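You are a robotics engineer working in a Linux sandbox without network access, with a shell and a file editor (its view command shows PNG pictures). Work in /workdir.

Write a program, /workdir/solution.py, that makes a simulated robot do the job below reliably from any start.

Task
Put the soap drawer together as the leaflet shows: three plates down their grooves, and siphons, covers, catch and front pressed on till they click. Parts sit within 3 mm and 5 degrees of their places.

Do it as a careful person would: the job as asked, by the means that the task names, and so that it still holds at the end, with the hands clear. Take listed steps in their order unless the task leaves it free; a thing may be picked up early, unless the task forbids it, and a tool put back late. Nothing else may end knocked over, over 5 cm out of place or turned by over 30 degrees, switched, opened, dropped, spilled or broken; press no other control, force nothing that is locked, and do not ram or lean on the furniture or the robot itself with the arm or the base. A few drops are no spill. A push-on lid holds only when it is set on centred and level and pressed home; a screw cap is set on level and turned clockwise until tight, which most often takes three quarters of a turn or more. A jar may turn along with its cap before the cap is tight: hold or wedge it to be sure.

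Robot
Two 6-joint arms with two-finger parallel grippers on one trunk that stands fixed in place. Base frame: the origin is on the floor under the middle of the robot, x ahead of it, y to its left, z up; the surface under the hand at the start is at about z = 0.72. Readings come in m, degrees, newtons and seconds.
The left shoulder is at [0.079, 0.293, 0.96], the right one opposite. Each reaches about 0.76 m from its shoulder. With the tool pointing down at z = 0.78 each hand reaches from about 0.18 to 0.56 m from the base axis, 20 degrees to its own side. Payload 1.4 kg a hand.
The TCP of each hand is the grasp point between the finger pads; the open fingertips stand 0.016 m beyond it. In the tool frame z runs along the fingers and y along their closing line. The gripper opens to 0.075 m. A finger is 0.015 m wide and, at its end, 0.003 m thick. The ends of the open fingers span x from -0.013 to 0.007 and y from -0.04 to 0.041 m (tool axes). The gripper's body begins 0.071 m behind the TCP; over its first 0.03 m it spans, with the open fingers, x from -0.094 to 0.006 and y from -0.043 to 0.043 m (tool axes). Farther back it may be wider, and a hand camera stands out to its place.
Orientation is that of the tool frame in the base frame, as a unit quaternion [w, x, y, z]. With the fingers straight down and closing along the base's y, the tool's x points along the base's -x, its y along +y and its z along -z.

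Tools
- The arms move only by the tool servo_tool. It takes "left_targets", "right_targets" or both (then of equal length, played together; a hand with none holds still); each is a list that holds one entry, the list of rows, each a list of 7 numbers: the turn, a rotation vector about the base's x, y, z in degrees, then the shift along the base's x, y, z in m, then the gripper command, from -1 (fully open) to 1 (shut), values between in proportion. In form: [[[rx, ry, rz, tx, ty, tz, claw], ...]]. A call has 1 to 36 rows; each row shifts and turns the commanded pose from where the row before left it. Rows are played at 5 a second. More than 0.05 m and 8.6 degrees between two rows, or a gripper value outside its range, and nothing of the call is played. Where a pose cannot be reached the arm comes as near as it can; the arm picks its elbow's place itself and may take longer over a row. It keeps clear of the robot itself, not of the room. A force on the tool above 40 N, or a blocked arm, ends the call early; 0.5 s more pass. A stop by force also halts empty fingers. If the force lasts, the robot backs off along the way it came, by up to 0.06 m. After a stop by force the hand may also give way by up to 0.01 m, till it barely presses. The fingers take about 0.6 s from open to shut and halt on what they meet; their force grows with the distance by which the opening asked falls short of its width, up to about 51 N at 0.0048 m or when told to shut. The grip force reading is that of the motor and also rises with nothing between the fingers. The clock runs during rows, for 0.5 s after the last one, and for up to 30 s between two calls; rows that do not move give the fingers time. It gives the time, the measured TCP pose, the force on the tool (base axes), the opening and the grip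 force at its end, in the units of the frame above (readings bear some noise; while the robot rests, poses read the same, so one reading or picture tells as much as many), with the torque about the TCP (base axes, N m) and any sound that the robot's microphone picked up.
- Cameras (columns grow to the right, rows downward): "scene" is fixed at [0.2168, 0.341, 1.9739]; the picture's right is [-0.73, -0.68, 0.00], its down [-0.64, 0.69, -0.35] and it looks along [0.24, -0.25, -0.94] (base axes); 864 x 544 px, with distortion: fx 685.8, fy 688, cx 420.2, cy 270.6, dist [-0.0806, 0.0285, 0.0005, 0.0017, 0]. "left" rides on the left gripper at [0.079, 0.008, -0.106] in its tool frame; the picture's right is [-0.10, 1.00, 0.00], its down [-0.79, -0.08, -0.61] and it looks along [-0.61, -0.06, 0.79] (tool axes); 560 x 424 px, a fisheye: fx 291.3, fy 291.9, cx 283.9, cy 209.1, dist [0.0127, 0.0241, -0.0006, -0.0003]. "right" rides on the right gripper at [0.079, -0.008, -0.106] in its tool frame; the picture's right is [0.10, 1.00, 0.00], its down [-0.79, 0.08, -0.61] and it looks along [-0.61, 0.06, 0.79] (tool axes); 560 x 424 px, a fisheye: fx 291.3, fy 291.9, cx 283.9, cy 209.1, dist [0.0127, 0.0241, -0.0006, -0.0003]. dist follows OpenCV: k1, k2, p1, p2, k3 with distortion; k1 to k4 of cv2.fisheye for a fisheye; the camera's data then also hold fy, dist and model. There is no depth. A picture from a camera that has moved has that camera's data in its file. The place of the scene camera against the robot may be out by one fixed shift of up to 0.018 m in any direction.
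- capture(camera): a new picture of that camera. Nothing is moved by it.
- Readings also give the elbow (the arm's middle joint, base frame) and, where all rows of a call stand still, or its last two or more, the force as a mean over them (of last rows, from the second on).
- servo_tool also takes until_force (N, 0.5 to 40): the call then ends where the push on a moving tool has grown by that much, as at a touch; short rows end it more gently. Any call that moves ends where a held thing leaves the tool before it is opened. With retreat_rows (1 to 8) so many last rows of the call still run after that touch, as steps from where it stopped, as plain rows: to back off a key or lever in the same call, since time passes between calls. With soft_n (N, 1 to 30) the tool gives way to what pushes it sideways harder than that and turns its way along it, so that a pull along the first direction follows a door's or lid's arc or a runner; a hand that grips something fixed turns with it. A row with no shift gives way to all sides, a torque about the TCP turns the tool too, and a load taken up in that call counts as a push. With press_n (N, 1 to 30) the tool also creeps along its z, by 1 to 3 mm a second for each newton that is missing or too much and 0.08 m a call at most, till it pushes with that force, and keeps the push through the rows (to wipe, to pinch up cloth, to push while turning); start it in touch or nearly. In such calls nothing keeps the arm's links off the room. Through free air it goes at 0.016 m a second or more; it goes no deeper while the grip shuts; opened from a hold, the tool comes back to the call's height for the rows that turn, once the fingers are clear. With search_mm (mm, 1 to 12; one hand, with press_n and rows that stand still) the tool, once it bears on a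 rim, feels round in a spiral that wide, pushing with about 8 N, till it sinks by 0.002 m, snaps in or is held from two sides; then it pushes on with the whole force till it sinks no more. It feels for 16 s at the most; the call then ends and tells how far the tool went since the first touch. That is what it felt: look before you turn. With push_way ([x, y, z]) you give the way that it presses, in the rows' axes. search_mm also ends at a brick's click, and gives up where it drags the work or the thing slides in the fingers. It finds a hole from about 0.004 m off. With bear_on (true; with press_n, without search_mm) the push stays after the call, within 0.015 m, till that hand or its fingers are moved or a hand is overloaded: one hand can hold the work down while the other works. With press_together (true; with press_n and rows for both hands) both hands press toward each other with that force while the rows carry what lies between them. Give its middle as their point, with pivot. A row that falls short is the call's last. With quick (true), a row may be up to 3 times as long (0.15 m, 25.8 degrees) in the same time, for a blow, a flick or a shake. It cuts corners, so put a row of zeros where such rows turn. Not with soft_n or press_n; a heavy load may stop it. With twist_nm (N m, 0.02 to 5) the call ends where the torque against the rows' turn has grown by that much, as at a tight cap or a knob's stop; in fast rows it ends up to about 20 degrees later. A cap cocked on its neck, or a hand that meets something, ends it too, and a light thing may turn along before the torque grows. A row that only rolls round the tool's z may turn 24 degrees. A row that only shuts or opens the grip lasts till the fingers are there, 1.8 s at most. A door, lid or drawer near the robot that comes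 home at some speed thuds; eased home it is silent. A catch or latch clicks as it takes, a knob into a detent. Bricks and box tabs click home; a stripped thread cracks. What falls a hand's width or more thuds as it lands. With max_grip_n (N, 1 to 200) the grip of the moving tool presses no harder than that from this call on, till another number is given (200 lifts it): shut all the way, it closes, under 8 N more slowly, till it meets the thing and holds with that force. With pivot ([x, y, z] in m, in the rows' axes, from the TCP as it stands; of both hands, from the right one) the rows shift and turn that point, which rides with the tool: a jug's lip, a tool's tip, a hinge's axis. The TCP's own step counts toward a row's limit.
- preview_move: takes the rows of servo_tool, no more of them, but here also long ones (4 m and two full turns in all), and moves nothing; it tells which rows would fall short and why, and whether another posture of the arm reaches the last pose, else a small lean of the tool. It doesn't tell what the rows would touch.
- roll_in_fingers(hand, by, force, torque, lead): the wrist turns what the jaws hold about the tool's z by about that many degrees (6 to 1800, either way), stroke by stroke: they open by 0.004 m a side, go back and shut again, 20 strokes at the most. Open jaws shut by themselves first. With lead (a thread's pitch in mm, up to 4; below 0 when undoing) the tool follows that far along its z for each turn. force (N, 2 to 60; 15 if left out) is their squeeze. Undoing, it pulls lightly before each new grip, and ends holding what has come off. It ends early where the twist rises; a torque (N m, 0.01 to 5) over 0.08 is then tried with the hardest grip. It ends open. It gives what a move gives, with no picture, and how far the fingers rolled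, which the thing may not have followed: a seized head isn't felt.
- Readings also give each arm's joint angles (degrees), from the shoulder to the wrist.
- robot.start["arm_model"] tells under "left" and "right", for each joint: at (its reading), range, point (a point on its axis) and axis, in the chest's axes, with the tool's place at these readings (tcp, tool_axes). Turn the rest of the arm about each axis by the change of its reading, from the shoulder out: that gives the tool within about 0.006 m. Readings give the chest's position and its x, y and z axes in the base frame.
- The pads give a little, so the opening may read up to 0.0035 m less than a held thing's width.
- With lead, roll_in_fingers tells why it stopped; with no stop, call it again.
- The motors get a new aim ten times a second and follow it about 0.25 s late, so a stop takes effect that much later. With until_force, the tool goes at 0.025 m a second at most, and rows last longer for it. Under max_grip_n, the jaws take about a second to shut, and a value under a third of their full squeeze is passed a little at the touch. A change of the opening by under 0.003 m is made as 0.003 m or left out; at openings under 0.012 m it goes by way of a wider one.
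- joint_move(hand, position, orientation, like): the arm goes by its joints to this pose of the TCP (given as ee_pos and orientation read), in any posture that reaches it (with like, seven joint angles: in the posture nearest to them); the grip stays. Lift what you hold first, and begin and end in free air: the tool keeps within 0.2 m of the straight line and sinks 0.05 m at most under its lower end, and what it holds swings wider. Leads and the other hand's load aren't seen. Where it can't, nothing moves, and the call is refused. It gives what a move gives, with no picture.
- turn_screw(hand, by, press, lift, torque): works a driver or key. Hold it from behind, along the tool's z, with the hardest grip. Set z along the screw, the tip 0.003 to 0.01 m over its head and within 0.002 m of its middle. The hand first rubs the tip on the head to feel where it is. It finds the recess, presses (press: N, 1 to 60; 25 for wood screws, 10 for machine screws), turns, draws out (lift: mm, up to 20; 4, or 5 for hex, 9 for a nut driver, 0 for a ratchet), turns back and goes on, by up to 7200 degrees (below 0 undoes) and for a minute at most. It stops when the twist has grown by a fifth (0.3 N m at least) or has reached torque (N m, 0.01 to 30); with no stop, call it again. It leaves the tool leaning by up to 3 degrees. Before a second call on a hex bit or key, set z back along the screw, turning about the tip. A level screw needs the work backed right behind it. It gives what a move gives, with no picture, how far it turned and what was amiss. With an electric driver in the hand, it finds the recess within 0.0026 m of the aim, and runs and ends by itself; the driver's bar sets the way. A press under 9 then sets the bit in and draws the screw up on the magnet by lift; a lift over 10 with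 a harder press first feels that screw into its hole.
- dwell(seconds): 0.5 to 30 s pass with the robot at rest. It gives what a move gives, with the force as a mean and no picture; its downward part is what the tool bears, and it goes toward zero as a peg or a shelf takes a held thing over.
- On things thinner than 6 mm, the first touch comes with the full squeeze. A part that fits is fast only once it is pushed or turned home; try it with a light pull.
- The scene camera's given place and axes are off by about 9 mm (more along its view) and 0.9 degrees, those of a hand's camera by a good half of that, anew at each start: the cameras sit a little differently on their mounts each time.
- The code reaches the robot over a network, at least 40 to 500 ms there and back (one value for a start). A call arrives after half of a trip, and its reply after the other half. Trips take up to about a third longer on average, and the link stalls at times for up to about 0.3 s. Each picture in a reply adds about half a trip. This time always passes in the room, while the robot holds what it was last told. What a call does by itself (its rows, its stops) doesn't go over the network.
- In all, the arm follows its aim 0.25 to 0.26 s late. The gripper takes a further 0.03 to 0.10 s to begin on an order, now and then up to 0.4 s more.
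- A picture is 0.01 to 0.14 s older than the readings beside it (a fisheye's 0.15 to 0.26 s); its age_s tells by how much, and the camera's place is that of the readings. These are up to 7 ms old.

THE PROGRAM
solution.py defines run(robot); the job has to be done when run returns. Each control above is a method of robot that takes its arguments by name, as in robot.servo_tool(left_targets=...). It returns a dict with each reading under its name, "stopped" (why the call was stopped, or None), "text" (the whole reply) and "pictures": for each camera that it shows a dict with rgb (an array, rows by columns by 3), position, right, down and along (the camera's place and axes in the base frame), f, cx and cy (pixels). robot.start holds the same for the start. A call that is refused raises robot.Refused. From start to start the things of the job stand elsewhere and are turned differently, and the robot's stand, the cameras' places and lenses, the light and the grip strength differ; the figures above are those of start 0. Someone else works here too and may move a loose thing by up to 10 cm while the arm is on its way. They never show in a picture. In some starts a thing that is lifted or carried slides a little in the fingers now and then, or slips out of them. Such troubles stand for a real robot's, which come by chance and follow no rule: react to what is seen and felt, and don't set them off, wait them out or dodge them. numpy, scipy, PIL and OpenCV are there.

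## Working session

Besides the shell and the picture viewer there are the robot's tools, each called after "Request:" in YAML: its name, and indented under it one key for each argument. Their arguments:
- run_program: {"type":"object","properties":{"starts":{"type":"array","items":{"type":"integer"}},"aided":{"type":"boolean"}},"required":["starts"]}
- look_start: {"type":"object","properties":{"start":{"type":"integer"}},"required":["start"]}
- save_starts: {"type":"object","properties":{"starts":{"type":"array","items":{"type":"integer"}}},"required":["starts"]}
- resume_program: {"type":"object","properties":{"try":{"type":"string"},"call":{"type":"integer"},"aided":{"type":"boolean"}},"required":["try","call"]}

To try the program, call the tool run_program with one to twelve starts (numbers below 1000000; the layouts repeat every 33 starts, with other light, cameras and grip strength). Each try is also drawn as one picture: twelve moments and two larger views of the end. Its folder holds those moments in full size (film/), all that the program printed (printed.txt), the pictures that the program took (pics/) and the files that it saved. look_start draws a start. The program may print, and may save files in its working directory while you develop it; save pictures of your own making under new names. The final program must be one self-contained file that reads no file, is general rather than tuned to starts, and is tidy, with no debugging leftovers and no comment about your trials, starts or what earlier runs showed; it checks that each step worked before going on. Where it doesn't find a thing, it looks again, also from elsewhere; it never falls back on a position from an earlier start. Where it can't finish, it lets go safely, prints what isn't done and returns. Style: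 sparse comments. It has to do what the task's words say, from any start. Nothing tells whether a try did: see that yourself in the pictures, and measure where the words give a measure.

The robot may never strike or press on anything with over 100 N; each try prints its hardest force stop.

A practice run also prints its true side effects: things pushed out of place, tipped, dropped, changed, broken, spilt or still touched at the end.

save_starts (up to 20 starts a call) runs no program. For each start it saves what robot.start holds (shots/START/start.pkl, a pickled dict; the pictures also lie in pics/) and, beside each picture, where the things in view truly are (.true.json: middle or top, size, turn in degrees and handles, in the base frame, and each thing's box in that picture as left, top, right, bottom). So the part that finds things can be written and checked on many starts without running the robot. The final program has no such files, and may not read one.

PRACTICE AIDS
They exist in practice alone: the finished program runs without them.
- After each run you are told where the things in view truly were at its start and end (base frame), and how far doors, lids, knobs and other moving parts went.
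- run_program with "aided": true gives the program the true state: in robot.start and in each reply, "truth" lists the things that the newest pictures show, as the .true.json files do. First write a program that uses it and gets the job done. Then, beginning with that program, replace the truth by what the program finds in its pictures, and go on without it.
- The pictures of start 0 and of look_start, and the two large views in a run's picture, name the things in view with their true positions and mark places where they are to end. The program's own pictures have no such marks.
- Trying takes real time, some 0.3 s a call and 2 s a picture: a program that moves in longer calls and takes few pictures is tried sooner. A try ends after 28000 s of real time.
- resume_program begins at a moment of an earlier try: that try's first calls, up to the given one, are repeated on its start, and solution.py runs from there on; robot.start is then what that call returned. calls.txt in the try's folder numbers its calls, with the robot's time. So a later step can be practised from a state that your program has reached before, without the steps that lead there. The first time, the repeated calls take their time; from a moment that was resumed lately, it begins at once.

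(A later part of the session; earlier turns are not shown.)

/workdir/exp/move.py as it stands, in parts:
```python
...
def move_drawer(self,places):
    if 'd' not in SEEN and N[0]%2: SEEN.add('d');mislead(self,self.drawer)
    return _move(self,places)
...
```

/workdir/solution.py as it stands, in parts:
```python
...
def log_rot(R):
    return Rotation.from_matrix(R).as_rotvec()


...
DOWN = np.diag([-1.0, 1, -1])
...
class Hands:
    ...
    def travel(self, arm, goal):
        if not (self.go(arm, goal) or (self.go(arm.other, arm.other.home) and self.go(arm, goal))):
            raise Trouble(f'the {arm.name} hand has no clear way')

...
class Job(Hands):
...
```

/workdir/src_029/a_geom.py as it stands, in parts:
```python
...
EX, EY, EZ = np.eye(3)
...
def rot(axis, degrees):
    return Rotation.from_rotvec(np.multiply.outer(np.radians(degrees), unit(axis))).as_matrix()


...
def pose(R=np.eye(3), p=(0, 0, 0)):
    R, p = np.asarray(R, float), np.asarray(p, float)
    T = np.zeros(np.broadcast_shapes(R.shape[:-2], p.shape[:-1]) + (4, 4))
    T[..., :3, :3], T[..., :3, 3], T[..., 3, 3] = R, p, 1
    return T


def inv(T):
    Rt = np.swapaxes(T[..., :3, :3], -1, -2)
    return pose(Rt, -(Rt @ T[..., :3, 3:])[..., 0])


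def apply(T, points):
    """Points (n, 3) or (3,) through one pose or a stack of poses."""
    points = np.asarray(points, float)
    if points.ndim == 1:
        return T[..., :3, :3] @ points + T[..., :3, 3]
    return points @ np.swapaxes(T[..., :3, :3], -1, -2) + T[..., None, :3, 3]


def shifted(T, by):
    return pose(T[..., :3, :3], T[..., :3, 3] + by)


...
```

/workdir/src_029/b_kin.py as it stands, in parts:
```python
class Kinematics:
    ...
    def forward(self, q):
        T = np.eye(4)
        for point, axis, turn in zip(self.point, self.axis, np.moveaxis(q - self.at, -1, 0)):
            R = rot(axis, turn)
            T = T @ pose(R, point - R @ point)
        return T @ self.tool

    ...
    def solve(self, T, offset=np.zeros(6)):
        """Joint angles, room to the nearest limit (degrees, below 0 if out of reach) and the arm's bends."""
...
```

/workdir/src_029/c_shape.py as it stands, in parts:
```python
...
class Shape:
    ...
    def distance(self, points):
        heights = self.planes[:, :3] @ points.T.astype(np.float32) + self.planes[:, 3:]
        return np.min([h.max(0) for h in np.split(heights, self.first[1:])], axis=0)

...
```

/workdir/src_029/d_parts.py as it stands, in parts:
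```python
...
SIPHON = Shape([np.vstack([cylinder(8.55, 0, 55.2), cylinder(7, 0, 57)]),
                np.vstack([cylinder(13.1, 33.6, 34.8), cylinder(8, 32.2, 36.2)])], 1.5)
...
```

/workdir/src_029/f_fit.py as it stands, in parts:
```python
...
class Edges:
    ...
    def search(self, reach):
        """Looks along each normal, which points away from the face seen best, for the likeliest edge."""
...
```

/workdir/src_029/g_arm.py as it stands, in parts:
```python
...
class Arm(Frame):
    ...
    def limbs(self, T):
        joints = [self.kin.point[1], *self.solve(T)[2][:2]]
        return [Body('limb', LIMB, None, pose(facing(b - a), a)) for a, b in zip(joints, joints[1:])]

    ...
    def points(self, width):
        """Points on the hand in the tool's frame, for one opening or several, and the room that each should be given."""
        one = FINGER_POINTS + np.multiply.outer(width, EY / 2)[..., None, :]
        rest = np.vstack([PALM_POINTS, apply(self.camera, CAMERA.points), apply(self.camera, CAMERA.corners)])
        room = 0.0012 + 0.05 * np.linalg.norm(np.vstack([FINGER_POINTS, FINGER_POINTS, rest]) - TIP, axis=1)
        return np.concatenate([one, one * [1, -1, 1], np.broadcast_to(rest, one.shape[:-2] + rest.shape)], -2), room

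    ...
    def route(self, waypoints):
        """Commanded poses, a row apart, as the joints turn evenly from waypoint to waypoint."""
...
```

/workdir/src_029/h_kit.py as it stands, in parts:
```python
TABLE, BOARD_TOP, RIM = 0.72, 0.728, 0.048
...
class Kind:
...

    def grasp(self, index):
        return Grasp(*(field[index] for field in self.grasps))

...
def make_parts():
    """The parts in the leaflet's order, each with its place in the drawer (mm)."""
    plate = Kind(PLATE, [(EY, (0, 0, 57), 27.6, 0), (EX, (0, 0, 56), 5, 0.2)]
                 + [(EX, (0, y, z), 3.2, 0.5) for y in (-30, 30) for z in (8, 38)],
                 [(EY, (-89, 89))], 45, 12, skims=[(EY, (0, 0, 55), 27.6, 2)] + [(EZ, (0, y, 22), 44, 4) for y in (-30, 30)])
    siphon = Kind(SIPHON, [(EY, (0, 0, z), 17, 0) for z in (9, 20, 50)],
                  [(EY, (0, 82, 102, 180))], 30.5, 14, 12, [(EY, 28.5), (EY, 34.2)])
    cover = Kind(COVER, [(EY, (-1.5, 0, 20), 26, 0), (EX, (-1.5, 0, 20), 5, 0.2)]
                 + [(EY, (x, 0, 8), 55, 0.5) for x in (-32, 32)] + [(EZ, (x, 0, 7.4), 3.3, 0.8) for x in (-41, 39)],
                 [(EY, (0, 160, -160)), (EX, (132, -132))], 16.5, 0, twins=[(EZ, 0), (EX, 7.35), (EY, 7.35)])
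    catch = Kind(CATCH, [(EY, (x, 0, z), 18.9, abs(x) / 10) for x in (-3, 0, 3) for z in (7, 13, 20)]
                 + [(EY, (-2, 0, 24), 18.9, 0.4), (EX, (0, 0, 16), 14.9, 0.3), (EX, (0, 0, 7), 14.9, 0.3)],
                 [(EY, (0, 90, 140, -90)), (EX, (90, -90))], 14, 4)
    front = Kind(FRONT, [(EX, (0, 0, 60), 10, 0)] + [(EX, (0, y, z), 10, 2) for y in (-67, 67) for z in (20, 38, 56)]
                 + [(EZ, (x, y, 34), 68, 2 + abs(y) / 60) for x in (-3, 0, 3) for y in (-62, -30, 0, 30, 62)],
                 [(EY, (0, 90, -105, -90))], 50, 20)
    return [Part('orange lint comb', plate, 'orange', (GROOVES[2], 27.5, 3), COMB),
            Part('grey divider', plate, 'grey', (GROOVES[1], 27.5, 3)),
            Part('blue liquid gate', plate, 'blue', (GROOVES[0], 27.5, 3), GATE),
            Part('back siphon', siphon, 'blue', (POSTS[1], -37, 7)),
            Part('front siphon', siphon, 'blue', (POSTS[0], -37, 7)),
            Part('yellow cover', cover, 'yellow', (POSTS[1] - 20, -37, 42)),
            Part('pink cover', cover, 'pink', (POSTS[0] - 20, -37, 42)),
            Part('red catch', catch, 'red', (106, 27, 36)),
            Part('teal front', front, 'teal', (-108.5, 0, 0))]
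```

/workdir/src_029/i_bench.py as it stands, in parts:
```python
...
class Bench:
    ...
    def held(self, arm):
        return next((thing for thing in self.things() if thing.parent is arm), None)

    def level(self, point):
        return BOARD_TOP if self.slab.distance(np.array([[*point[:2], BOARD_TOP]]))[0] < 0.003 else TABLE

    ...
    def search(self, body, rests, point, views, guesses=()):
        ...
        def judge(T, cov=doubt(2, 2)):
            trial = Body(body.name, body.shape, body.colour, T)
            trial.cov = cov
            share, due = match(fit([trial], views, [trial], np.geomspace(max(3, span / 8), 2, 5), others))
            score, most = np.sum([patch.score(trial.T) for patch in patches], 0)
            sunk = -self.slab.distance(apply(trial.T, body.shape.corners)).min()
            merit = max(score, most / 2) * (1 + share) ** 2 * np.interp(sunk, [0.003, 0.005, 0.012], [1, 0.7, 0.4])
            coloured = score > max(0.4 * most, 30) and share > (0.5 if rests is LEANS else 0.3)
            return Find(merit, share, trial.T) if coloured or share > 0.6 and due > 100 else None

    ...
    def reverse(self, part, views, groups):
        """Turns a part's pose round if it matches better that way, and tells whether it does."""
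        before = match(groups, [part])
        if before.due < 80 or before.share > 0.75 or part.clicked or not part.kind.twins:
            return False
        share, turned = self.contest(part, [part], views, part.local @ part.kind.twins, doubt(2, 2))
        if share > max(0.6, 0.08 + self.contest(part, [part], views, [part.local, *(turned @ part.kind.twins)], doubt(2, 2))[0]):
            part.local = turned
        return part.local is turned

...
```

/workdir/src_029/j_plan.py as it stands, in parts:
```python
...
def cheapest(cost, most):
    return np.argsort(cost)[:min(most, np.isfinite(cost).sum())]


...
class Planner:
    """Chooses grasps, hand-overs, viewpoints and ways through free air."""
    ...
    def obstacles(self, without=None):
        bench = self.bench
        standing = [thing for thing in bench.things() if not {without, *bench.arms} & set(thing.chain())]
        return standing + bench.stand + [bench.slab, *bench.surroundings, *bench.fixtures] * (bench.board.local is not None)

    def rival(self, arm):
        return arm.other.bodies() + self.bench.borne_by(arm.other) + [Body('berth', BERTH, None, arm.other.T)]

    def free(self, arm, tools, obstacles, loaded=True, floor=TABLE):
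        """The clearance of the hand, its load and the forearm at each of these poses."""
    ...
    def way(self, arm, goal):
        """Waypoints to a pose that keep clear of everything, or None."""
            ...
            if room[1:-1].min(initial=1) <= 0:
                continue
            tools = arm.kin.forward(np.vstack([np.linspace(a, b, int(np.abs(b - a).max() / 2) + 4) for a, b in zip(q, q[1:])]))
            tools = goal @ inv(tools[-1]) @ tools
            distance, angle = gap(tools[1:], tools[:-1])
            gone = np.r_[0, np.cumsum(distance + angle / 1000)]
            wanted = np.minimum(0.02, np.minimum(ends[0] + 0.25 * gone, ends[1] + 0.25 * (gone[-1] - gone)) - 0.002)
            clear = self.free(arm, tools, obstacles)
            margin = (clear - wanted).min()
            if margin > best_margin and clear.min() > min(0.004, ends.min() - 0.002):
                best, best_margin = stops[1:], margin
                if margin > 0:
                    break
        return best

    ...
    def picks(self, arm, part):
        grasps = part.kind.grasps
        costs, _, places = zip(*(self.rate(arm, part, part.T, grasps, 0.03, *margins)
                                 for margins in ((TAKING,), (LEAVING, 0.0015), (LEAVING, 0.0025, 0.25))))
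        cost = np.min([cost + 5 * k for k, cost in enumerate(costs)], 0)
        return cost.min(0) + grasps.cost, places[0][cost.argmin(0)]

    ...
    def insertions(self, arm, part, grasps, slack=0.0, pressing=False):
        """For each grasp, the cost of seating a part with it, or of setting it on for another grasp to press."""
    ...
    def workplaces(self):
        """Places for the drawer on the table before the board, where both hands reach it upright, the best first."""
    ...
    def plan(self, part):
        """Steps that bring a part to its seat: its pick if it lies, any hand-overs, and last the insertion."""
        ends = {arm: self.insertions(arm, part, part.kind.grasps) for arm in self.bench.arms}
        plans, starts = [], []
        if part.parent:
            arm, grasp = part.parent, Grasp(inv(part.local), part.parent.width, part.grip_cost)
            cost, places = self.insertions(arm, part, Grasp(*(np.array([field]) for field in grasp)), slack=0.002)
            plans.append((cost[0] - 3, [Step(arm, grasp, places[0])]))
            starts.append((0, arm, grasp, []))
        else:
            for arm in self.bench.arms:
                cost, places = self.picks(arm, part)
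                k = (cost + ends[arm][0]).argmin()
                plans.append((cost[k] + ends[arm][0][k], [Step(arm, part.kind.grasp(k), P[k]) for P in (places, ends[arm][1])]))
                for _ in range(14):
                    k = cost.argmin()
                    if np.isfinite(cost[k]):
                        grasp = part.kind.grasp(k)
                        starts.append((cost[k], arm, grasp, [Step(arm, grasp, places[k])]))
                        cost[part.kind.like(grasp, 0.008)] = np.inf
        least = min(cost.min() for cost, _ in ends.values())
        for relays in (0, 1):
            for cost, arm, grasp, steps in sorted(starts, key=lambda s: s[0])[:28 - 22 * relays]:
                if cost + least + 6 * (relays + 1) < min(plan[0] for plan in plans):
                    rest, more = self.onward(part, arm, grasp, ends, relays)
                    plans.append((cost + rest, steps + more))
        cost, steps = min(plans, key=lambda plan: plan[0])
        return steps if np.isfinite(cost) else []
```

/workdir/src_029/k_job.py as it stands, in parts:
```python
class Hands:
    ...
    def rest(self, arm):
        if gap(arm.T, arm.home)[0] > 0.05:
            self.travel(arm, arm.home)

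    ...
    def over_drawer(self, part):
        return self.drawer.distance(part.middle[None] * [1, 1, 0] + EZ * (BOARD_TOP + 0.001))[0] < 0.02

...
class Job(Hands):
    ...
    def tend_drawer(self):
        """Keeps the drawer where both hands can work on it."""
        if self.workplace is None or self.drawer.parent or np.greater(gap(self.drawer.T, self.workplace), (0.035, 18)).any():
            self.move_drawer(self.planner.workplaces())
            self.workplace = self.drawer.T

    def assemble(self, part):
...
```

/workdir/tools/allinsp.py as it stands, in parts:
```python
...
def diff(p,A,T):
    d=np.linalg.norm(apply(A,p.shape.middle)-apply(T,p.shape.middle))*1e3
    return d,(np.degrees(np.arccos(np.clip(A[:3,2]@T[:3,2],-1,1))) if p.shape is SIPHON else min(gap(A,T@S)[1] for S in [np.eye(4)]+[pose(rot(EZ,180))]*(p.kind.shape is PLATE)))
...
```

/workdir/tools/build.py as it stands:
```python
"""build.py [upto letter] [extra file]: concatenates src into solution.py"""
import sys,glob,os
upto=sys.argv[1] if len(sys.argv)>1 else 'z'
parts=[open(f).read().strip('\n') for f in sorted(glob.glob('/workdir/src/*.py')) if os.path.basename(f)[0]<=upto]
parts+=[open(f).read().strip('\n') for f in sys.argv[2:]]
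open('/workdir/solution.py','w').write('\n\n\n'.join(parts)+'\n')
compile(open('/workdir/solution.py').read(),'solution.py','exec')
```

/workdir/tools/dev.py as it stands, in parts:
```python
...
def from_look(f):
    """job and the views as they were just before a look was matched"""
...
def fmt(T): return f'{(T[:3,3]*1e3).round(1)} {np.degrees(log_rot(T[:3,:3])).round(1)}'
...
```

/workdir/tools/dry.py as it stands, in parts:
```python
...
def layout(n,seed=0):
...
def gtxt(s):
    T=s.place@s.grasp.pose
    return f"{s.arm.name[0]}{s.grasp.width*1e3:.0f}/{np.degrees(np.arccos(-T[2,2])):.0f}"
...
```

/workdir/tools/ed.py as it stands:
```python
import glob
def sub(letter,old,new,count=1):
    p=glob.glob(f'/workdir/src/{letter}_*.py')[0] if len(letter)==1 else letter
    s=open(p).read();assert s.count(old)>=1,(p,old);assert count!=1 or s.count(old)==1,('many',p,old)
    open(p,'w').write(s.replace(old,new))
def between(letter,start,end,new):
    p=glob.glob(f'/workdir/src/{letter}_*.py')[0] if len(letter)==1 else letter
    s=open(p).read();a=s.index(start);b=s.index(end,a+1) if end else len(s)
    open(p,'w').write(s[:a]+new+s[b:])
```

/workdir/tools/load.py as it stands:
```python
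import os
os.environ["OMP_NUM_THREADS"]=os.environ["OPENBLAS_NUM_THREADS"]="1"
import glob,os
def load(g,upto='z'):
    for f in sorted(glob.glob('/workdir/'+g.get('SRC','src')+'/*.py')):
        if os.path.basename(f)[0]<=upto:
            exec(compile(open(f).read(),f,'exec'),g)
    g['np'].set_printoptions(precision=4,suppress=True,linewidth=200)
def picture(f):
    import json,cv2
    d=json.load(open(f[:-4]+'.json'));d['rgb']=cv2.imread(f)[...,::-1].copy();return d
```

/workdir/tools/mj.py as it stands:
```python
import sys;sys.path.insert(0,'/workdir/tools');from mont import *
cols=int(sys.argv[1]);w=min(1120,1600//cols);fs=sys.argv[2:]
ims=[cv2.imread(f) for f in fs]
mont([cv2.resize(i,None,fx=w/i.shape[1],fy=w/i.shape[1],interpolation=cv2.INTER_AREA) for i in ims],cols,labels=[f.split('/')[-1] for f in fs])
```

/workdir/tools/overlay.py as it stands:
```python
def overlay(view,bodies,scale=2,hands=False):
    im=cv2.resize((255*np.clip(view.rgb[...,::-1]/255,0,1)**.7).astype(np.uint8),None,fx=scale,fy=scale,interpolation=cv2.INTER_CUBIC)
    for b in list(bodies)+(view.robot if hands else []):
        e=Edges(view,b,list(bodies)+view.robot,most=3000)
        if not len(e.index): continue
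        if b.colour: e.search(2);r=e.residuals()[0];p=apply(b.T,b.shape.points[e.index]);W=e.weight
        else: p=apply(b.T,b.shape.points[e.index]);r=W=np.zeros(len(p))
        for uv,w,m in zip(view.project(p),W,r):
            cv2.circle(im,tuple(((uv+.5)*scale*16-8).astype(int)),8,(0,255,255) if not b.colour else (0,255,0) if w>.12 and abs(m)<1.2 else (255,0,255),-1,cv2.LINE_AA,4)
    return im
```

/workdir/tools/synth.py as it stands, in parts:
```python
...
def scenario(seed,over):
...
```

```bash
cd /workdir && python3 tools/mj.py 3 runs/031_start380/ov/05{29,32}_right.jpg runs/031_start383/ov/05{49,52,73,76}_left.jpg
```

```text
(no output)
```

View /workdir/tmp/a.png

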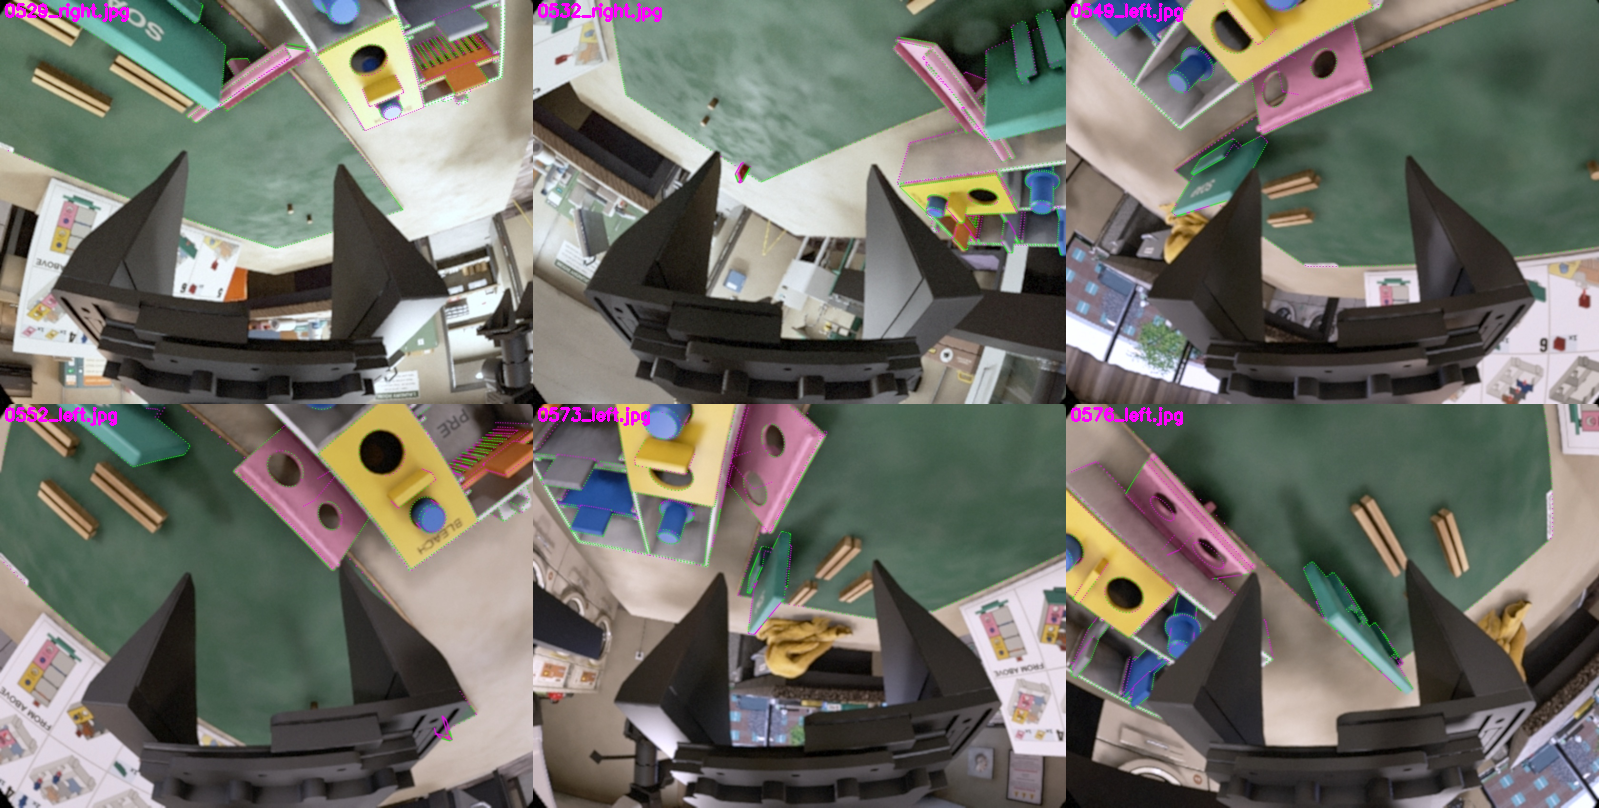

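```bash
cd /workdir/tools && PYTHONPATH=. python3 - <<'EOF'
from ed import *
sub('h',"""+ [(EZ, (x, 0, 7.4), 3.3, 0.8) for x in (-41, 39)],
""","""+ [(EZ, (x, 0, 7.4), 3.3, 0.8) for x in (-41, 39)]
                 + [(EZ, (x, y, 4.5), 9, 2) for x in (-34, 34) for y in (-23, 23)],
""")
sub('i',"""            merit = max(score, most / 2) * (1 + share) ** 2 * np.interp(sunk, [0.003, 0.005, 0.012], [1, 0.7, 0.4])
""","""            merit = max(score, most / 2) * (1 + share) ** 2
            merit *= np.interp(sunk, [0.003, 0.005, 0.012], [1, 0.7, 0.4]) * np.interp(body.kind.unrest(trial.T), [8, 16], [1, 0.85])
""")
sub('h',"""    def grasp(self, index):""","""    def unrest(self, T):
        \"\"\"By how many degrees a pose leans from the nearest way to lie.\"\"\"
        if self.shape is SIPHON:
            T = T @ pose(rot(EZ, np.degrees(np.arctan2(-T[2, 1], -T[2, 0]))))
        return np.degrees(min(np.linalg.norm(R[2] - T[2, :3]) for R in self.rests))

    def grasp(self, index):""")
EOF
cat > planfall.py <<'EOF'
"""planfall.py over a-b: is there a plan for a fallen part?"""
from synth import *
over=int(sys.argv[1]);n=0;bad=[]
for seed in range(*map(int,sys.argv[2].split('-'))):
    if not os.path.exists(f'/workdir/tmp/fall_{seed}_{over}.pkl') or (sys.argv[3:] and str(seed%9) not in sys.argv[3]): continue
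    job,rb,part,T=scenario(seed,over);part.parent,part.local=None,T;n+=1
    if not job.planner.plan(part): print(seed,part.name[:9],(apply(inv(job.drawer.T),part.middle)*1e3).round().astype(int).tolist(),'lean %.0f'%part.kind.unrest(T),'IN'*int(job.over_drawer(part)),'pickable'*int(any(np.isfinite(job.planner.picks(a,part)[0].min()) for a in job.arms)),flush=True)
print(n,'cases')
EOF
ls ../tmp/fall_*_0.pkl | wc -l; ls ../tmp/fall_*_1.pkl | wc -l
(OMP_NUM_THREADS=1 timeout 560 python3 planfall.py 0 0-200 > ../tmp/o1.txt 2>&1 &) ; OMP_NUM_THREADS=1 timeout 560 python3 allinsp.py '031_*38[03]' 'pink' | awk 'NR<=2||/383/' | head -5;  OMP_NUM_THREADS=1 timeout 300 python3 planfall.py 1 0-200; cat ../tmp/o1.txt
```

```text
18
18
rt380 pink c [496, 499] up 1.00 moved 0 share 0.92 rival 0.76 up 1.00 ratio 0.78 
rt380 pink c [529, 532] up -0.68 moved 1 share 0.80 rival 0.70 up -0.68 ratio 0.85 
rt383 pink c [517, 520] up 1.00 moved 0 share 0.83 rival 0.68 up 1.00 ratio 0.80 
rt383 pink c [549, 552] up -0.70 moved 10 share 0.80 rival 0.90 up 0.70 ratio 1.10 CHANGED 10/180
rt383 pink c [573, 576] up -0.71 moved 13 share 0.77 rival 0.65 up -0.72 ratio 0.81 
2 blue liqu [-52, 16, 26] lean 43 IN 
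4 front sip [16, -38, 27] lean 30 IN 
13 front sip [1, 21, 15] lean 0 IN 
18 cases
18 cases
```

```bash
cd /workdir/tools && PYTHONPATH=. python3 - <<'EOF'
from ed import *
sub('i',"""        \"\"\"Turns a part's pose round if it matches better that way, and tells whether it does.\"\"\"""","""        \"\"\"Turns a held part's pose round if it matches better that way, and tells whether it does.\"\"\"""")
sub('i',"or part.clicked or not part.kind.twins:","or part.parent not in self.arms or part.clicked or not part.kind.twins:")
EOF
cd ..; ls runs/031_start380 | tr '\n' ' '; sed -n '704,707p' runs/031_start380/calls.txt | cut -c1-260; awk '/\[70[4-9]\||\[71[0-9]\|/' runs/031_start380/log.txt | cut -c1-170 | head -14
cd tools; cat > wy.py <<'EOF'
from dev import *
job,arms,V=from_look('/workdir/runs/031_start380/ov/0704.pkl');a=arms[0];P=job.planner;d=job.drawer
goal=shifted(pose(np.eye(3),(.535,.1,BOARD_TOP)),EZ*.025)@inv(d.local)
print(a.solve(a.T)[0],a.solve(goal)[0],P.free(a,np.array([a.T,goal]),P.obstacles()+P.rival(a)))
for k in range(6):
    w=P.way(a,goal);print(None if w is None else (len(w),len(a.route(w)),[a.solve(T)[0].round().tolist() for T in w[:-1]]))
EOF
python3 wy.py
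```

```text
calls.txt film film.png log.txt ov pics printed.txt solution.py 704 1275.6 s capture
705 1285.0 s servo_tool
706 1291.8 s servo_tool
707 1293.1 s dwell
[704|1766] look right moved [-0.3  0.9 -1.4] [-0.  -0.2 -0. ] boar:0.92/52 draw:0.82/167 gate:0.65/102 siph:0.72/104 cove:0.46/169 cove:0.77/186 fron:0.90/29  0.4s
[704|1766] > put_down drawer
[705|1789] servo_tool ["right hand out of reach, approached as far as the arm can: row 29 (row 29: the arm would meet the robot's body; short by 0.006 m and 1.0 degrees)"
[705|1789] TROUBLE the right arm was stopped on its way
[705|1789] > recover
[705|1789] > move_drawer
[705|1789] > put_down drawer
[706|1805] servo_tool ['the right forearm leant on something, up to 6 N']
[708|1810] look right moved [-1.3  0.8 -0.9] [-0.3  0.3  0.5] boar:0.69/45 draw:0.66/166 gate:0.54/102 siph:0.46/104 cove:0.72/169 fron:0.93/29  0.4s
[713|1824] set_opening right 65.7 -> 65.7
[716|1829] look right moved [ 0.4 -1.4 -0.3] [ 0.1 -0.1 -0.4] boar:0.86/76 draw:0.74/309 comb:0.56/52 divi:0.32/44 gate:0.74/125 siph:0.76/137 cove:0.88/191 cove:0.87/77 
[716|1829] > rest left
[716|1829] > rest right
[ 35.0946  32.2441 114.2945   9.7153  61.3615 -45.9952] [ 41.7721  66.5781  48.6532  34.761  113.8314  35.6409] [0.0085 0.0145]
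(4, 35, [[35.0, 27.0, 112.0, 18.0, 61.0, -46.0], [44.0, 45.0, 38.0, 21.0, 70.0, 17.0], [42.0, 64.0, 44.0, 42.0, 114.0, 36.0]])
(4, 24, [[35.0, 27.0, 112.0, 18.0, 61.0, -46.0], [42.0, 35.0, 97.0, -3.0, 71.0, -2.0], [42.0, 64.0, 44.0, 42.0, 114.0, 36.0]])
(4, 35, [[35.0, 27.0, 112.0, 18.0, 61.0, -46.0], [49.0, 52.0, 60.0, -3.0, 60.0, -4.0], [42.0, 64.0, 44.0, 42.0, 114.0, 36.0]])
(4, 38, [[35.0, 27.0, 112.0, 18.0, 61.0, -46.0], [30.0, 8.0, 70.0, 36.0, 103.0, -34.0], [42.0, 64.0, 44.0, 42.0, 114.0, 36.0]])
(4, 25, [[35.0, 27.0, 112.0, 18.0, 61.0, -46.0], [41.0, 38.0, 66.0, 31.0, 68.0, 1.0], [42.0, 64.0, 44.0, 42.0, 114.0, 36.0]])
(4, 23, [[35.0, 27.0, 112.0, 18.0, 61.0, -46.0], [34.0, 21.0, 82.0, 58.0, 83.0, -18.0], [42.0, 64.0, 44.0, 42.0, 114.0, 36.0]])
```

```bash
cd /workdir/tools && sed -n '1,200p' dry.py | cut -c1-220 | tail -32
```

```text
            if t['tilt']>20:
                Rs=[R for R in p.kind.rests if abs(np.degrees(np.arccos(R[2,2]))-t['tilt'])<8] or p.kind.rests[1:]
                R=Rs[rng.integers(len(Rs))];R=rot(EZ,rng.uniform(0,360) if p.shape is not FRONT else t['yaw']+90)@R
                m=np.array(t['centre']);m[2]=B.level(m)-((p.shape.corners-p.shape.middle)@R[2]).min();p.local=pose(R,m-R@p.shape.middle)
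    def look(*arms,at=None):
        job.looks+=len(arms);vs=[]
        for a in arms: v=View(st['pictures'][a.name]);v.local=a.T@a.camera;vs.append(v)
        return vs,[]
    job.looks=0;job.drawer.astray=False;B.look=look;B.search=lambda p,*a:Find(1,1,p.T)
    g=job.grasp
    def grasp(arm,part,gr,*h): rb.want=gr.width;return g(arm,part,gr,*h)
    job.grasp=grasp
    def press(arm,part): part.clicked=True
    job.press=press
    return job,rb
def gtxt(s):
    T=s.place@s.grasp.pose
    return f"{s.arm.name[0]}{s.grasp.width*1e3:.0f}/{np.degrees(np.arccos(-T[2,2])):.0f}"
if __name__=='__main__':
    for n in map(int,sys.argv[1:]):
        job,rb=layout(n%33,n//33);t=time.time();out=[]
        for name in ('pick','hand_over','insert'):
            def wrapped(part,step,f=getattr(job,name),name=name): out.append((part.name.split()[-1][:3]+':' if name=='pick' else '')+gtxt(step));f(part,step)
            setattr(job,name,wrapped)
        try:
            for a in job.arms: job.rest(a)
            home=job.drawer.T;job.tend_drawer()
            for p in job.parts: job.assemble(p)
            job.move_drawer([home])
            for a in job.arms: job.rest(a)
        except Trouble as e: out.append('TROUBLE '+str(e)+' '+'>'.join(f.name for f in traceback.extract_tb(e.__traceback__)[1:] if f.name!='wrapped'))
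        print(n,' '.join(out),f'| {rb.rows} rows {rb.calls} calls {job.looks} pics {time.time()-t:.0f}s',flush=True)
```

```bash
cd /workdir/tools && cat > ways.py <<'EOF'
"""ways.py layouts: statistics of the detours in dry runs"""
from dry import *
_w=Planner.way;R=[]
def w(s,arm,goal):
    t=time.process_time();r=_w(s,arm,goal);t=time.process_time()-t
    if r is None: R.append(('none',0,0,0,0,0,t));return r
    q=arm.solve(np.array([arm.T,*r]))[0];T=arm.kin.forward(np.vstack([np.linspace(a,b,15) for a,b in zip(q,q[1:])]));load=s.bench.held(arm)
    extra=np.abs(np.diff(q,axis=0)).max(1).sum()-np.abs(q[-1]-q[0]).max()
    own=1;tilt=0
    if load:
        own=min(b.distance(apply(X@load.local,load.shape.points[::9])).min() for X in T[::2] for b in arm.limbs(X))
        if load is s.bench.drawer: tilt=np.degrees(np.arccos((T@load.local)[:,2,2].clip(-1,1))).max()
    R.append((load.name if load else '-',extra,tilt,own,s.free(arm,T,s.rival(arm),floor=0).min(),s.free(arm,T,s.bench.stand,floor=0).min(),t));return r
Planner.way=w
for n in map(int,sys.argv[1:]):
    job,rb=layout(n%33,n//33)
    for a in job.arms: job.rest(a)
    home=job.drawer.T;job.tend_drawer()
    for p in job.parts: job.assemble(p)
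    job.move_drawer([home])
A=np.array([r[1:] for r in R if r[0]!='none'])
print(len(R),'ways, none',sum(r[0]=='none' for r in R),'detour>20/50/80:',[(A[:,0]>k).sum() for k in (20,50,80)],'time %.0f'%sum(r[-1] for r in R))
print('drawer (detour,tilt,own mm):',[(int(r[1]),int(r[2]),int(r[3]*1e3)) for r in R if r[0]=='drawer'])
print('least own',np.sort(A[:,2])[:5].round(3),'rival',np.sort(A[:,3])[:8].round(3),'stand',np.sort(A[:,4])[:5].round(3))
EOF
(python3 ways.py 1 3 10 11 17 24 > ../tmp/o1.txt 2>&1 &); python3 ways.py 0 4 13 22 28 31; sleep 15; cat ../tmp/o1.txt
```

```text
Traceback (most recent call last):
  File "/workdir/tools/ways.py", line 19, in <module>
    for p in job.parts: job.assemble(p)
                        ~~~~~~~~~~~~^^^
  File "/workdir/src/k_job.py", line 331, in assemble
    (self.pick if part.parent is None else self.hand_over if len(steps) > 1 else self.insert)(part, steps[0])
    ~~~~~~~~~~~~~~~~~~~~~~~~~~~~~~~~~~~~~~~~~~~~~~~~~~~~~~~~~~~~~~~~~~~~~~~~~~~~~~~~~~~~~~~~~^^^^^^^^^^^^^^^^
  File "/workdir/src/k_job.py", line 131, in hand_over
    raise Trouble(f'the {taker.name} hand has no clear way to the {part.name}')
dev.Trouble: the left hand has no clear way to the teal front
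```

```bash
cd /workdir/tools && cat ../tmp/o1.txt; sed -i 's/for p in job.parts: job.assemble(p)/for p in job.parts: job.attempt(job.assemble,p)/' ways.py && python3 ways.py 0 4 13 22 28 31; cat ../tmp/o1.txt
```

```text
Traceback (most recent call last):
  File "/workdir/tools/ways.py", line 19, in <module>
    for p in job.parts: job.attempt(job.assemble,p)
                        ~~~~~~~~~~~^^^^^^^^^^^^^^^^
  File "/workdir/src/k_job.py", line 367, in attempt
    raise last
  File "/workdir/src/k_job.py", line 364, in attempt
    return step(*arguments)
  File "/workdir/src/k_job.py", line 330, in assemble
    raise Trouble(f'no way was found to bring the {part.name} to its place')
dev.Trouble: no way was found to bring the back siphon to its place
```

```bash
cd /workdir/tools && pgrep -af ways.py; (python3 dry.py 0 4 13 > ../tmp/o2.txt 2>&1 & python3 dry.py 22 28 31; wait); cat ../tmp/o2.txt; sed -n '14,30p' dry.py | cut -c1-240
```

```text
22 dra:r58/23 com:r28/23 r28/22 div:r28/8 r28/8 gat:r28/8 r28/8 sip:l17/30 l17/52 sip:l17/10 r17/61 r17/15 cov:l5/8 l5/8 cov:l5/8 l5/8 cat:l19/0 r19/83 r19/0 fro:r10/0 r10/0 dra:r58/30 | 1869 rows 203 calls 181 pics 63s
28 dra:r58/38 com:r28/23 r28/22 div:r28/8 r28/8 gat:r28/23 r28/22 sip:l17/38 r17/60 r17/15 sip:l17/10 r17/57 r17/15 cov:l5/8 l5/8 cov:l5/8 l5/8 cat:l15/0 l15/0 fro:r10/8 r10/8 dra:r58/38 | 1931 rows 205 calls 181 pics 44s
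31 dra:r58/23 com:r28/23 r28/23 div:r28/8 r28/8 gat:r28/8 r28/8 sip:r17/38 l17/56 l17/15 sip:l17/20 l17/68 cov:l5/8 l5/8 cov:l5/8 l5/8 cat:l15/0 l15/0 fro:r68/17 l10/61 l10/8 dra:r58/23 | 1803 rows 202 calls 181 pics 33s
0 dra:r58/23 com:r28/23 r28/23 div:r28/8 r28/8 gat:r28/8 r28/8 sip:l17/32 l17/53 sip:l17/37 l17/45 cov:l5/8 l5/8 cov:l5/8 l5/8 cat:l19/37 l19/52 fro:r68/15 l10/63 TROUBLE the left hand has no clear way to the teal front assemble>hand_over | 1653 rows 176 calls 157 pics 62s
4 dra:r58/23 com:r28/23 r28/23 div:r28/8 r28/8 gat:r28/8 r28/8 sip:r17/38 l17/56 l17/15 sip:l17/15 r17/64 r17/30 cov:l5/8 l5/8 cov:l5/8 l5/8 cat:l15/23 r19/60 r19/0 fro:r10/0 r10/0 dra:r58/23 | 1852 rows 212 calls 188 pics 53s
13 dra:r58/23 com:r28/30 r28/30 div:r28/8 r28/8 gat:r28/23 r28/23 TROUBLE no way was found to bring the back siphon to its place assemble | 486 rows 57 calls 52 pics 8s
                s.st[n+'_orientation']=[w,x,y,z];s.st[n+'_ee_pos']=np.array(s.st[n+'_ee_pos'])+r[3:6];s.rows+=1
                o=(1-r[6])/2*WIDE
                if o>0: s.st[n+'_grip_width']=o;s.st[n+'_shut']=False
                elif not s.st.get(n+'_shut'): s.st[n+'_grip_width']=s.want;s.st[n+'_shut']=True
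        return s.reply()
def layout(n,seed=0):
    rng=np.random.default_rng(n+100*seed)
    st=pickle.load(open(f'/workdir/shots/{n}/start.pkl','rb'));rb=Dry(st);job=Job(rb);B=job.bench
    T={(t['name'],tuple(t['centre'])):t for f in glob.glob(f'/workdir/shots/{n}/pics/*.true.json') for t in json.load(open(f))['things']}.values()
    c=[t for t in T if 'comb' in t['name']][0]['centre'];o=np.array([c[0]+.015,c[1]+.205,.728]);B.board.local=pose(p=o);B.drawer.local=pose(p=o+[-.045,0,0])
    nominal=[(-15,-205),(-72,-262),(-72,-150),(-10,140),(-10,202),(-103,223),(-103,135),(-110,292),(-133,-205)];T=list(T)
    for p,(x,y) in zip(job.parts,nominal):
        p.local=pose(p=o+[x/1e3,y/1e3,0]);ts=[t for t in T if p.name.split()[-1] in t['name'] and p.colour in t['name']]
        if ts:
            t=ts[0];T.remove(t)
            if t['tilt']>20:
                Rs=[R for R in p.kind.rests if abs(np.degrees(np.arccos(R[2,2]))-t['tilt'])<8] or p.kind.rests[1:]
```

```bash
cd /workdir/tools && cat > far.py <<'EOF'
"""far.py: for which places and headings a lying siphon can be picked"""
from dry import *
job,rb=layout(13);B=job.bench;P=job.planner
for a in job.arms: job.rest(a)
B.drawer.local=P.workplaces()[0]
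for p in job.parts[:3]: p.parent,p.local=B.drawer,p.seat
p=job.parts[3]
for x,y in ((.705,.079),(.705,.18),(.68,0),(.72,.0),(.74,.1),(.76,.2),(.62,.5),(.28,.4),(.27,.25)):
    out=''
    for R0 in p.kind.rests[1:3]:
        for yaw in range(0,360,30):
            R=rot(EZ,yaw)@R0;m=np.array([x,y,0]);m[2]=B.level(m)-((p.shape.corners-p.shape.middle)@R[2]).min();p.local=pose(R,m-R@p.shape.middle)
            c=min(P.picks(a,p)[0].min() for a in job.arms);out+='-' if np.isinf(c) else str(min(9,int(c/2)))
        out+=' '
    print(x,y,out,flush=True)
EOF
time python3 far.py; cat ../tmp/o1.txt
```

```text
0.705 0.079 743322333542 213112613312 
0.705 0.18 133121111331 110111211111 
0.68 0 72332322233- 111121412111 
0.72 0.0 --655454556- 232334-63323 
0.74 0.1 --73555537-- 42334--63322 
0.76 0.2 ---3425434-- 22333--63322 
0.62 0.5 000101100011 000000000000 
0.28 0.4 000000000000 000000000000 
0.27 0.25 000000000000 000000000000 
376 ways, none 0 detour>20/50/80: [np.int64(31), np.int64(1), np.int64(0)] time 21
drawer (detour,tilt,own mm): [(15, 4, 170), (7, 4, 170), (16, 5, 170), (7, 6, 162), (17, 5, 169), (8, 6, 162), (36, 10, 154), (16, 10, 153), (36, 10, 154), (16, 10, 153), (16, 4, 172), (7, 4, 172)]
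least own [0.139 0.142 0.142 0.142 0.143] rival [0.006 0.01  0.012 0.013 0.015 0.016 0.016 0.017] stand [0.002 0.006 0.022 0.022 0.023]
real	1m27.956s
user	1m23.507s
sys	0m4.391s
```

```bash
cd /workdir/tools && cat > far2.py <<'EOF'
from dry import *
job,rb=layout(13);B=job.bench;P=job.planner
for a in job.arms: job.rest(a)
B.drawer.local=P.workplaces()[0]
for p in job.parts[:3]: p.parent,p.local=B.drawer,p.seat
p=job.parts[3];print(p.middle,p.T[:3,2],fmt(B.drawer.T))
for a in job.arms:
    c=P.picks(a,p)[0];k=cheapest(c,4);print(a.name,np.isfinite(c).sum(),c[k],[(p.kind.grasps.pose[i][:3,3]*1e3).round().tolist()+p.kind.grasps.pose[i][:3,2].round(2).tolist() for i in k],np.isfinite(P.insertions(a,p,p.kind.grasps)[0]).sum())
for k in range(3): t=time.time();print([gtxt(s) for s in P.plan(p)],round(time.time()-t))
EOF
python3 far2.py
```

```text
[0.705  0.079  0.7404] [ 0.6539 -0.7436  0.1392] [341.2  -7.2 720. ] [ 0.   0.  88.4]
left 0 [] [] 103
right 0 [] [] 82
[] 1
[] 1
[] 1
```

```bash
cd /workdir/tools && grep -h -A8 "> inspect .* siphon" ../runs/028_start343/log.txt ../runs/026_start222/log.txt | grep -E "plan" | cut -c1-110; grep -h "locate .* siphon" ../runs/028_start343/log.txt ../runs/026_start222/log.txt; cat > far.py <<'EOF'
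"""far.py: for which places and headings a lying siphon can be picked"""
from dry import *
job,rb=layout(13);B=job.bench;P=job.planner
for a in job.arms: job.rest(a)
B.drawer.local=P.workplaces()[0]
for p in job.parts[:3]: p.parent,p.local=B.drawer,p.seat
p=job.parts[3];n=int(sys.argv[1]);p.kind.spins=pose(rot(EZ,np.arange(n)*180/n))
for x,y in ((.705,.079),(.72,.079),(.74,.079)):
    out=''
    for yaw in range(0,360,10):
        R=rot(EZ,yaw)@p.kind.rests[1];m=np.array([x,y,0]);m[2]=B.level(m)-((p.shape.corners-p.shape.middle)@R[2]).min();p.local=pose(R,m-R@p.shape.middle)
        c=min(P.picks(a,p)[0].min() for a in job.arms);out+='-' if np.isinf(c) else str(min(9,int(c/2)))
    print(n,x,y,out,flush=True)
EOF
(python3 far.py 12 & python3 far.py 24; wait)
```

```text
[225|514] plan left w17 at[-6.3  0.  54.9] z[0.35, 0.35, -0.87] xz-0.50 room61 | left w17 at[-6.3  0.  54.9] z
[304|706] plan left w17 at[-9.1  0.   2. ] z[0.54, -0.48, -0.69] xz-0.72 room12 | right w17 at[-1.3  0.  54.8]
[244|593] plan left w17 at[-10.    0.   55.8] z[0.57, 0.13, -0.81] xz0.32 room15 | left w17 at[-10.    0.   55
[328|783] plan left w17 at[-4.3  0.  52.5] z[-0.19, -0.32, -0.93] xz0.37 room12 | left w17 at[-4.3  0.  52.5] 
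[26|38] locate back siphon [539.2 338.3 727.7] [  92.3   38.2 -106.4]
[26|39] locate front siphon [683.8  93.8 738. ] [ 29.3  77.7 -33.8]
[26|47] locate back siphon [705.4 182.2 738.2] [ 81.7  50.2 -93.2]
[26|47] locate front siphon [427.7 298.  728.3] [-38.7  75.8  44.7]
12 0.705 0.079 7--4443333232222223423233335444-2224
24 0.705 0.079 776444333323222222342323333344452224
12 0.72 0.079 ------4333344222224444333346-----222
12 0.74 0.079 ------7643345455--5554334668--------
24 0.72 0.079 ---6644333344222224444333344567-7222
24 0.74 0.079 ------4333345455-95554333348--------
```

```bash
cd /workdir/tools && PYTHONPATH=. python3 - <<'EOF'
from ed import *
sub('h',"30.5, 14, 12, [(EY, 28.5)","30.5, 14, 24, [(EY, 28.5)")
sub('j',"""            margin = (clear - wanted).min()
            if margin > best_margin and clear.min() > min(0.004, ends.min() - 0.002):
                best, best_margin = stops[1:], margin
                if margin > 0:
                    break
""","""            detour = np.linalg.norm(np.diff(q, axis=0), axis=1).sum() - np.linalg.norm(q[-1] - q[0])
            margin = (clear - wanted).min(initial=0) - np.interp(detour, [40, 100], [0, 0.01])
            if margin > best_margin and clear.min() > min(0.004, ends.min() - 0.002):
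                best, best_margin = stops[1:], margin
                if margin == 0:
                    break
""")
sub('j',"""        cost, steps = min(plans, key=lambda plan: plan[0])
        return steps if np.isfinite(cost) else []""","""        # Failing all that, the part is only picked up, so that it can be put down somewhere better.
        plans += [(1000 + cost, steps) for cost, _, _, steps in starts]
        cost, steps = min(plans, key=lambda plan: plan[0])
        return steps if np.isfinite(cost) else []""")
EOF
python3 wy.py | cut -c1-200; (python3 ways.py 1 3 10 > ../tmp/o1.txt 2>&1 & python3 ways.py 0 4 28; wait); cat ../tmp/o1.txt; awk 'length>130{print FILENAME": "FNR": "length}' ../src/*.py
```

```text
[ 35.0946  32.2441 114.2945   9.7153  61.3615 -45.9952] [ 41.7721  66.5781  48.6532  34.761  113.8314  35.6409] [0.0085 0.0145]
(4, 35, [[35.0, 27.0, 112.0, 18.0, 61.0, -46.0], [44.0, 45.0, 38.0, 21.0, 70.0, 17.0], [42.0, 64.0, 44.0, 42.0, 114.0, 36.0]])
(4, 24, [[35.0, 27.0, 112.0, 18.0, 61.0, -46.0], [42.0, 35.0, 97.0, -3.0, 71.0, -2.0], [42.0, 64.0, 44.0, 42.0, 114.0, 36.0]])
(4, 28, [[35.0, 27.0, 112.0, 18.0, 61.0, -46.0], [46.0, 50.0, 61.0, 27.0, 74.0, -24.0], [42.0, 64.0, 44.0, 42.0, 114.0, 36.0]])
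(3, 27, [[35.0, 21.0, 107.0, 28.0, 61.0, -46.0], [45.0, 52.0, 56.0, 43.0, 115.0, 39.0]])
(4, 25, [[35.0, 27.0, 112.0, 18.0, 61.0, -46.0], [41.0, 38.0, 66.0, 31.0, 68.0, 1.0], [42.0, 64.0, 44.0, 42.0, 114.0, 36.0]])
(4, 29, [[35.0, 27.0, 112.0, 18.0, 61.0, -46.0], [45.0, 20.0, 78.0, 16.0, 95.0, 17.0], [42.0, 64.0, 44.0, 42.0, 114.0, 36.0]])
192 ways, none 1 detour>20/50/80: [np.int64(16), np.int64(0), np.int64(0)] time 11
drawer (detour,tilt,own mm): [(16, 4, 170), (8, 6, 162), (16, 4, 170), (7, 4, 170), (36, 10, 154), (16, 10, 153)]
least own [0.142 0.143 0.143 0.144 0.144] rival [0.011 0.014 0.015 0.016 0.017 0.017 0.017 0.018] stand [0.017 0.026 0.027 0.031 0.031]
191 ways, none 0 detour>20/50/80: [np.int64(15), np.int64(0), np.int64(0)] time 8
drawer (detour,tilt,own mm): [(15, 4, 170), (7, 4, 170), (16, 5, 170), (7, 6, 162), (17, 5, 169), (8, 6, 162)]
least own [0.139 0.142 0.142 0.147 0.148] rival [0.012 0.016 0.016 0.017 0.017 0.017 0.018 0.018] stand [0.028 0.028 0.028 0.029 0.029]
../src/i_bench.py: 167: 133
```

```bash
cd /workdir && cat > exp/selfc.py <<'EOF'
# practice probe: which postures that the model takes for free does the robot itself refuse? Moves only to the rest poses.
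import pickle
def run(robot):
    job=Job(robot);P=job.planner;rng=np.random.default_rng(1);out=[]
    for a in job.arms: job.rest(a)
    a=job.arms[1];job.travel(a,pose(DOWN,(.33,-.25,.95)))
    while len(out)<900:
        q=rng.uniform(*a.kin.range.T);q[0]=rng.uniform(-60,80);T=a.kin.forward(q)
        if np.abs(a.solve(T)[0]-q).max()>1 or a.solve(T)[1]<=0 or P.free(a,T,P.obstacles()+P.rival(a))<.012 or T[2,3]>1.25: continue
        q0=a.kin.solve(a.order)[0];o=np.concatenate([a.order[None],a.kin.forward(np.linspace(q0,q,7)[1:])])
        rows=np.c_[np.degrees(log_rot(o[1:,:3,:3]@np.swapaxes(o[:-1,:3,:3],1,2))),np.diff(o[:,:3,3],axis=0),np.full(6,-1.)]
        try: r=robot.preview_move(right_targets=[rows.tolist()]);t=r['text']
        except robot.Refused as e: t='REFUSED '+str(e)
        out.append((q,T,t))
    pickle.dump((out,a.kin.range),open('selfc.pkl','wb'))
EOF
python3 tools/build.py z exp/selfc.py && python3 -m py_compile solution.py
```

```text
(no output)
```

Request:
run_program:
  starts: [0]

```text
start 0: the program ran to its end; ended at 112 s after 903 calls; force stops 0; side effects: none; picture: runs/032_start0/film.png
truly, at the start (base frame, m): blue liquid gate middle [0.507, -0.1, 0.76], turned -90.0 degrees; grey divider middle [0.507, -0.212, 0.76], turned -90.0 degrees; orange lint comb middle [0.565, -0.155, 0.76], turned -90.0 degrees; blue siphon cap middle [0.65, 0.149, 0.74], turned -106.0 degrees; pink well cover middle [0.477, 0.185, 0.74], turned -90.0 degrees; blue siphon cap middle [0.519, 0.361, 0.74], turned -96.0 degrees; yellow well cover middle [0.477, 0.273, 0.74], turned -90.0 degrees; red stop catch middle [0.472, 0.362, 0.735], turned -72.0 degrees; teal drawer front middle [0.449, -0.136, 0.739], turned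 103.0 degrees; white soap drawer middle [0.542, 0.05, 0.753], turned -90.0 degrees; green work board middle [0.58, 0.05, 0.731], turned -90.0 degrees; yellow t-shirt middle [0.566, -0.432, 0.752], its own corners (two of the hem, then the upper outer ends) [[0.57, -0.511, 0.721], [0.562, -0.439, 0.721], [0.664, -0.383, 0.721], [0.489, -0.487, 0.721]], the middle of its top edge [0.588, -0.348, 0.725], 20% lying open
truly, at the end (base frame, m): blue liquid gate middle [0.507, -0.1, 0.76], turned -90.0 degrees; grey divider middle [0.507, -0.212, 0.76], turned -90.0 degrees; orange lint comb middle [0.565, -0.155, 0.76], turned -90.0 degrees; blue siphon cap middle [0.65, 0.149, 0.74], turned -106.0 degrees; pink well cover middle [0.477, 0.185, 0.74], turned -90.0 degrees; blue siphon cap middle [0.519, 0.361, 0.74], turned -96.0 degrees; yellow well cover middle [0.477, 0.273, 0.74], turned -90.0 degrees; red stop catch middle [0.472, 0.362, 0.735], turned -72.0 degrees; teal drawer front middle [0.449, -0.136, 0.739], turned 103.0 degrees; yellow t-shirt middle [0.566, -0.432, 0.752], its own corners (two of the hem, then the upper outer ends) [[0.57, -0.511, 0.721], [0.562, -0.439, 0.721], [0.664, -0.383, 0.721], [0.489, -0.487, 0.721]], the middle of its top edge [0.588, -0.348, 0.725], 20% lying open; white soap drawer middle [0.542, 0.05, 0.753], turned -90.0 degrees; green work board middle [0.58, 0.05, 0.731], turned -90.0 degrees
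```

```bash
cd /workdir/tools && cat > selfc.py <<'EOF'
from dry import *
import re,collections
out,rg=pickle.load(open('/workdir/runs/032_start0/selfc.pkl','rb'));print(rg.T)
for k,v in collections.Counter(re.sub(r'[-\d., ]{2,}',' N ',t)[:170] for q,T,t in out).most_common(6): print(v,k)
bad=[(q,T,t) for q,T,t in out if re.search(r'row 6: the arm would meet',t)]
print(len(bad),sum('would meet' in t for q,T,t in out))
for q,T,t in [o for o in out if 'would meet' in o[2]][:22]: print(q.round().astype(int).tolist(),T[:3,3].round(2),re.findall(r'row (\d): the arm would meet the ([\w\' ]+)',t))
EOF
python3 selfc.py
```

```text
[[-145.  -85.    5.  -85.    5. -115.]
 [ 170.  115.  172.   85.  175.  115.]]
895 every row is in reach
3 right hand would fall short: row N (row N : the arm would meet the robot's body; short by N m and N degrees; no clear posture reaches the last pose from here)
2 right hand would fall short: row N (row N : the arm would meet the robot's body; short by N m and N degrees; another posture of the arm reaches the last pose)
5 5
[71, -18, 133, -56, 18, 71] [-0.01  0.01  1.19] [('6', "robot's body")]
[79, -21, 125, 45, 20, 24] [-0.06 -0.07  1.09] [('6', "robot's body")]
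[-36, -61, 136, 83, 8, -31] [ 0.17 -0.18  1.09] [('6', "robot's body")]
[79, -23, 126, 19, 28, -64] [-0.01  0.04  1.1 ] [('6', "robot's body")]
[75, -1, 139, 6, 10, 36] [-0.04 -0.02  1.  ] [('6', "robot's body")]
```

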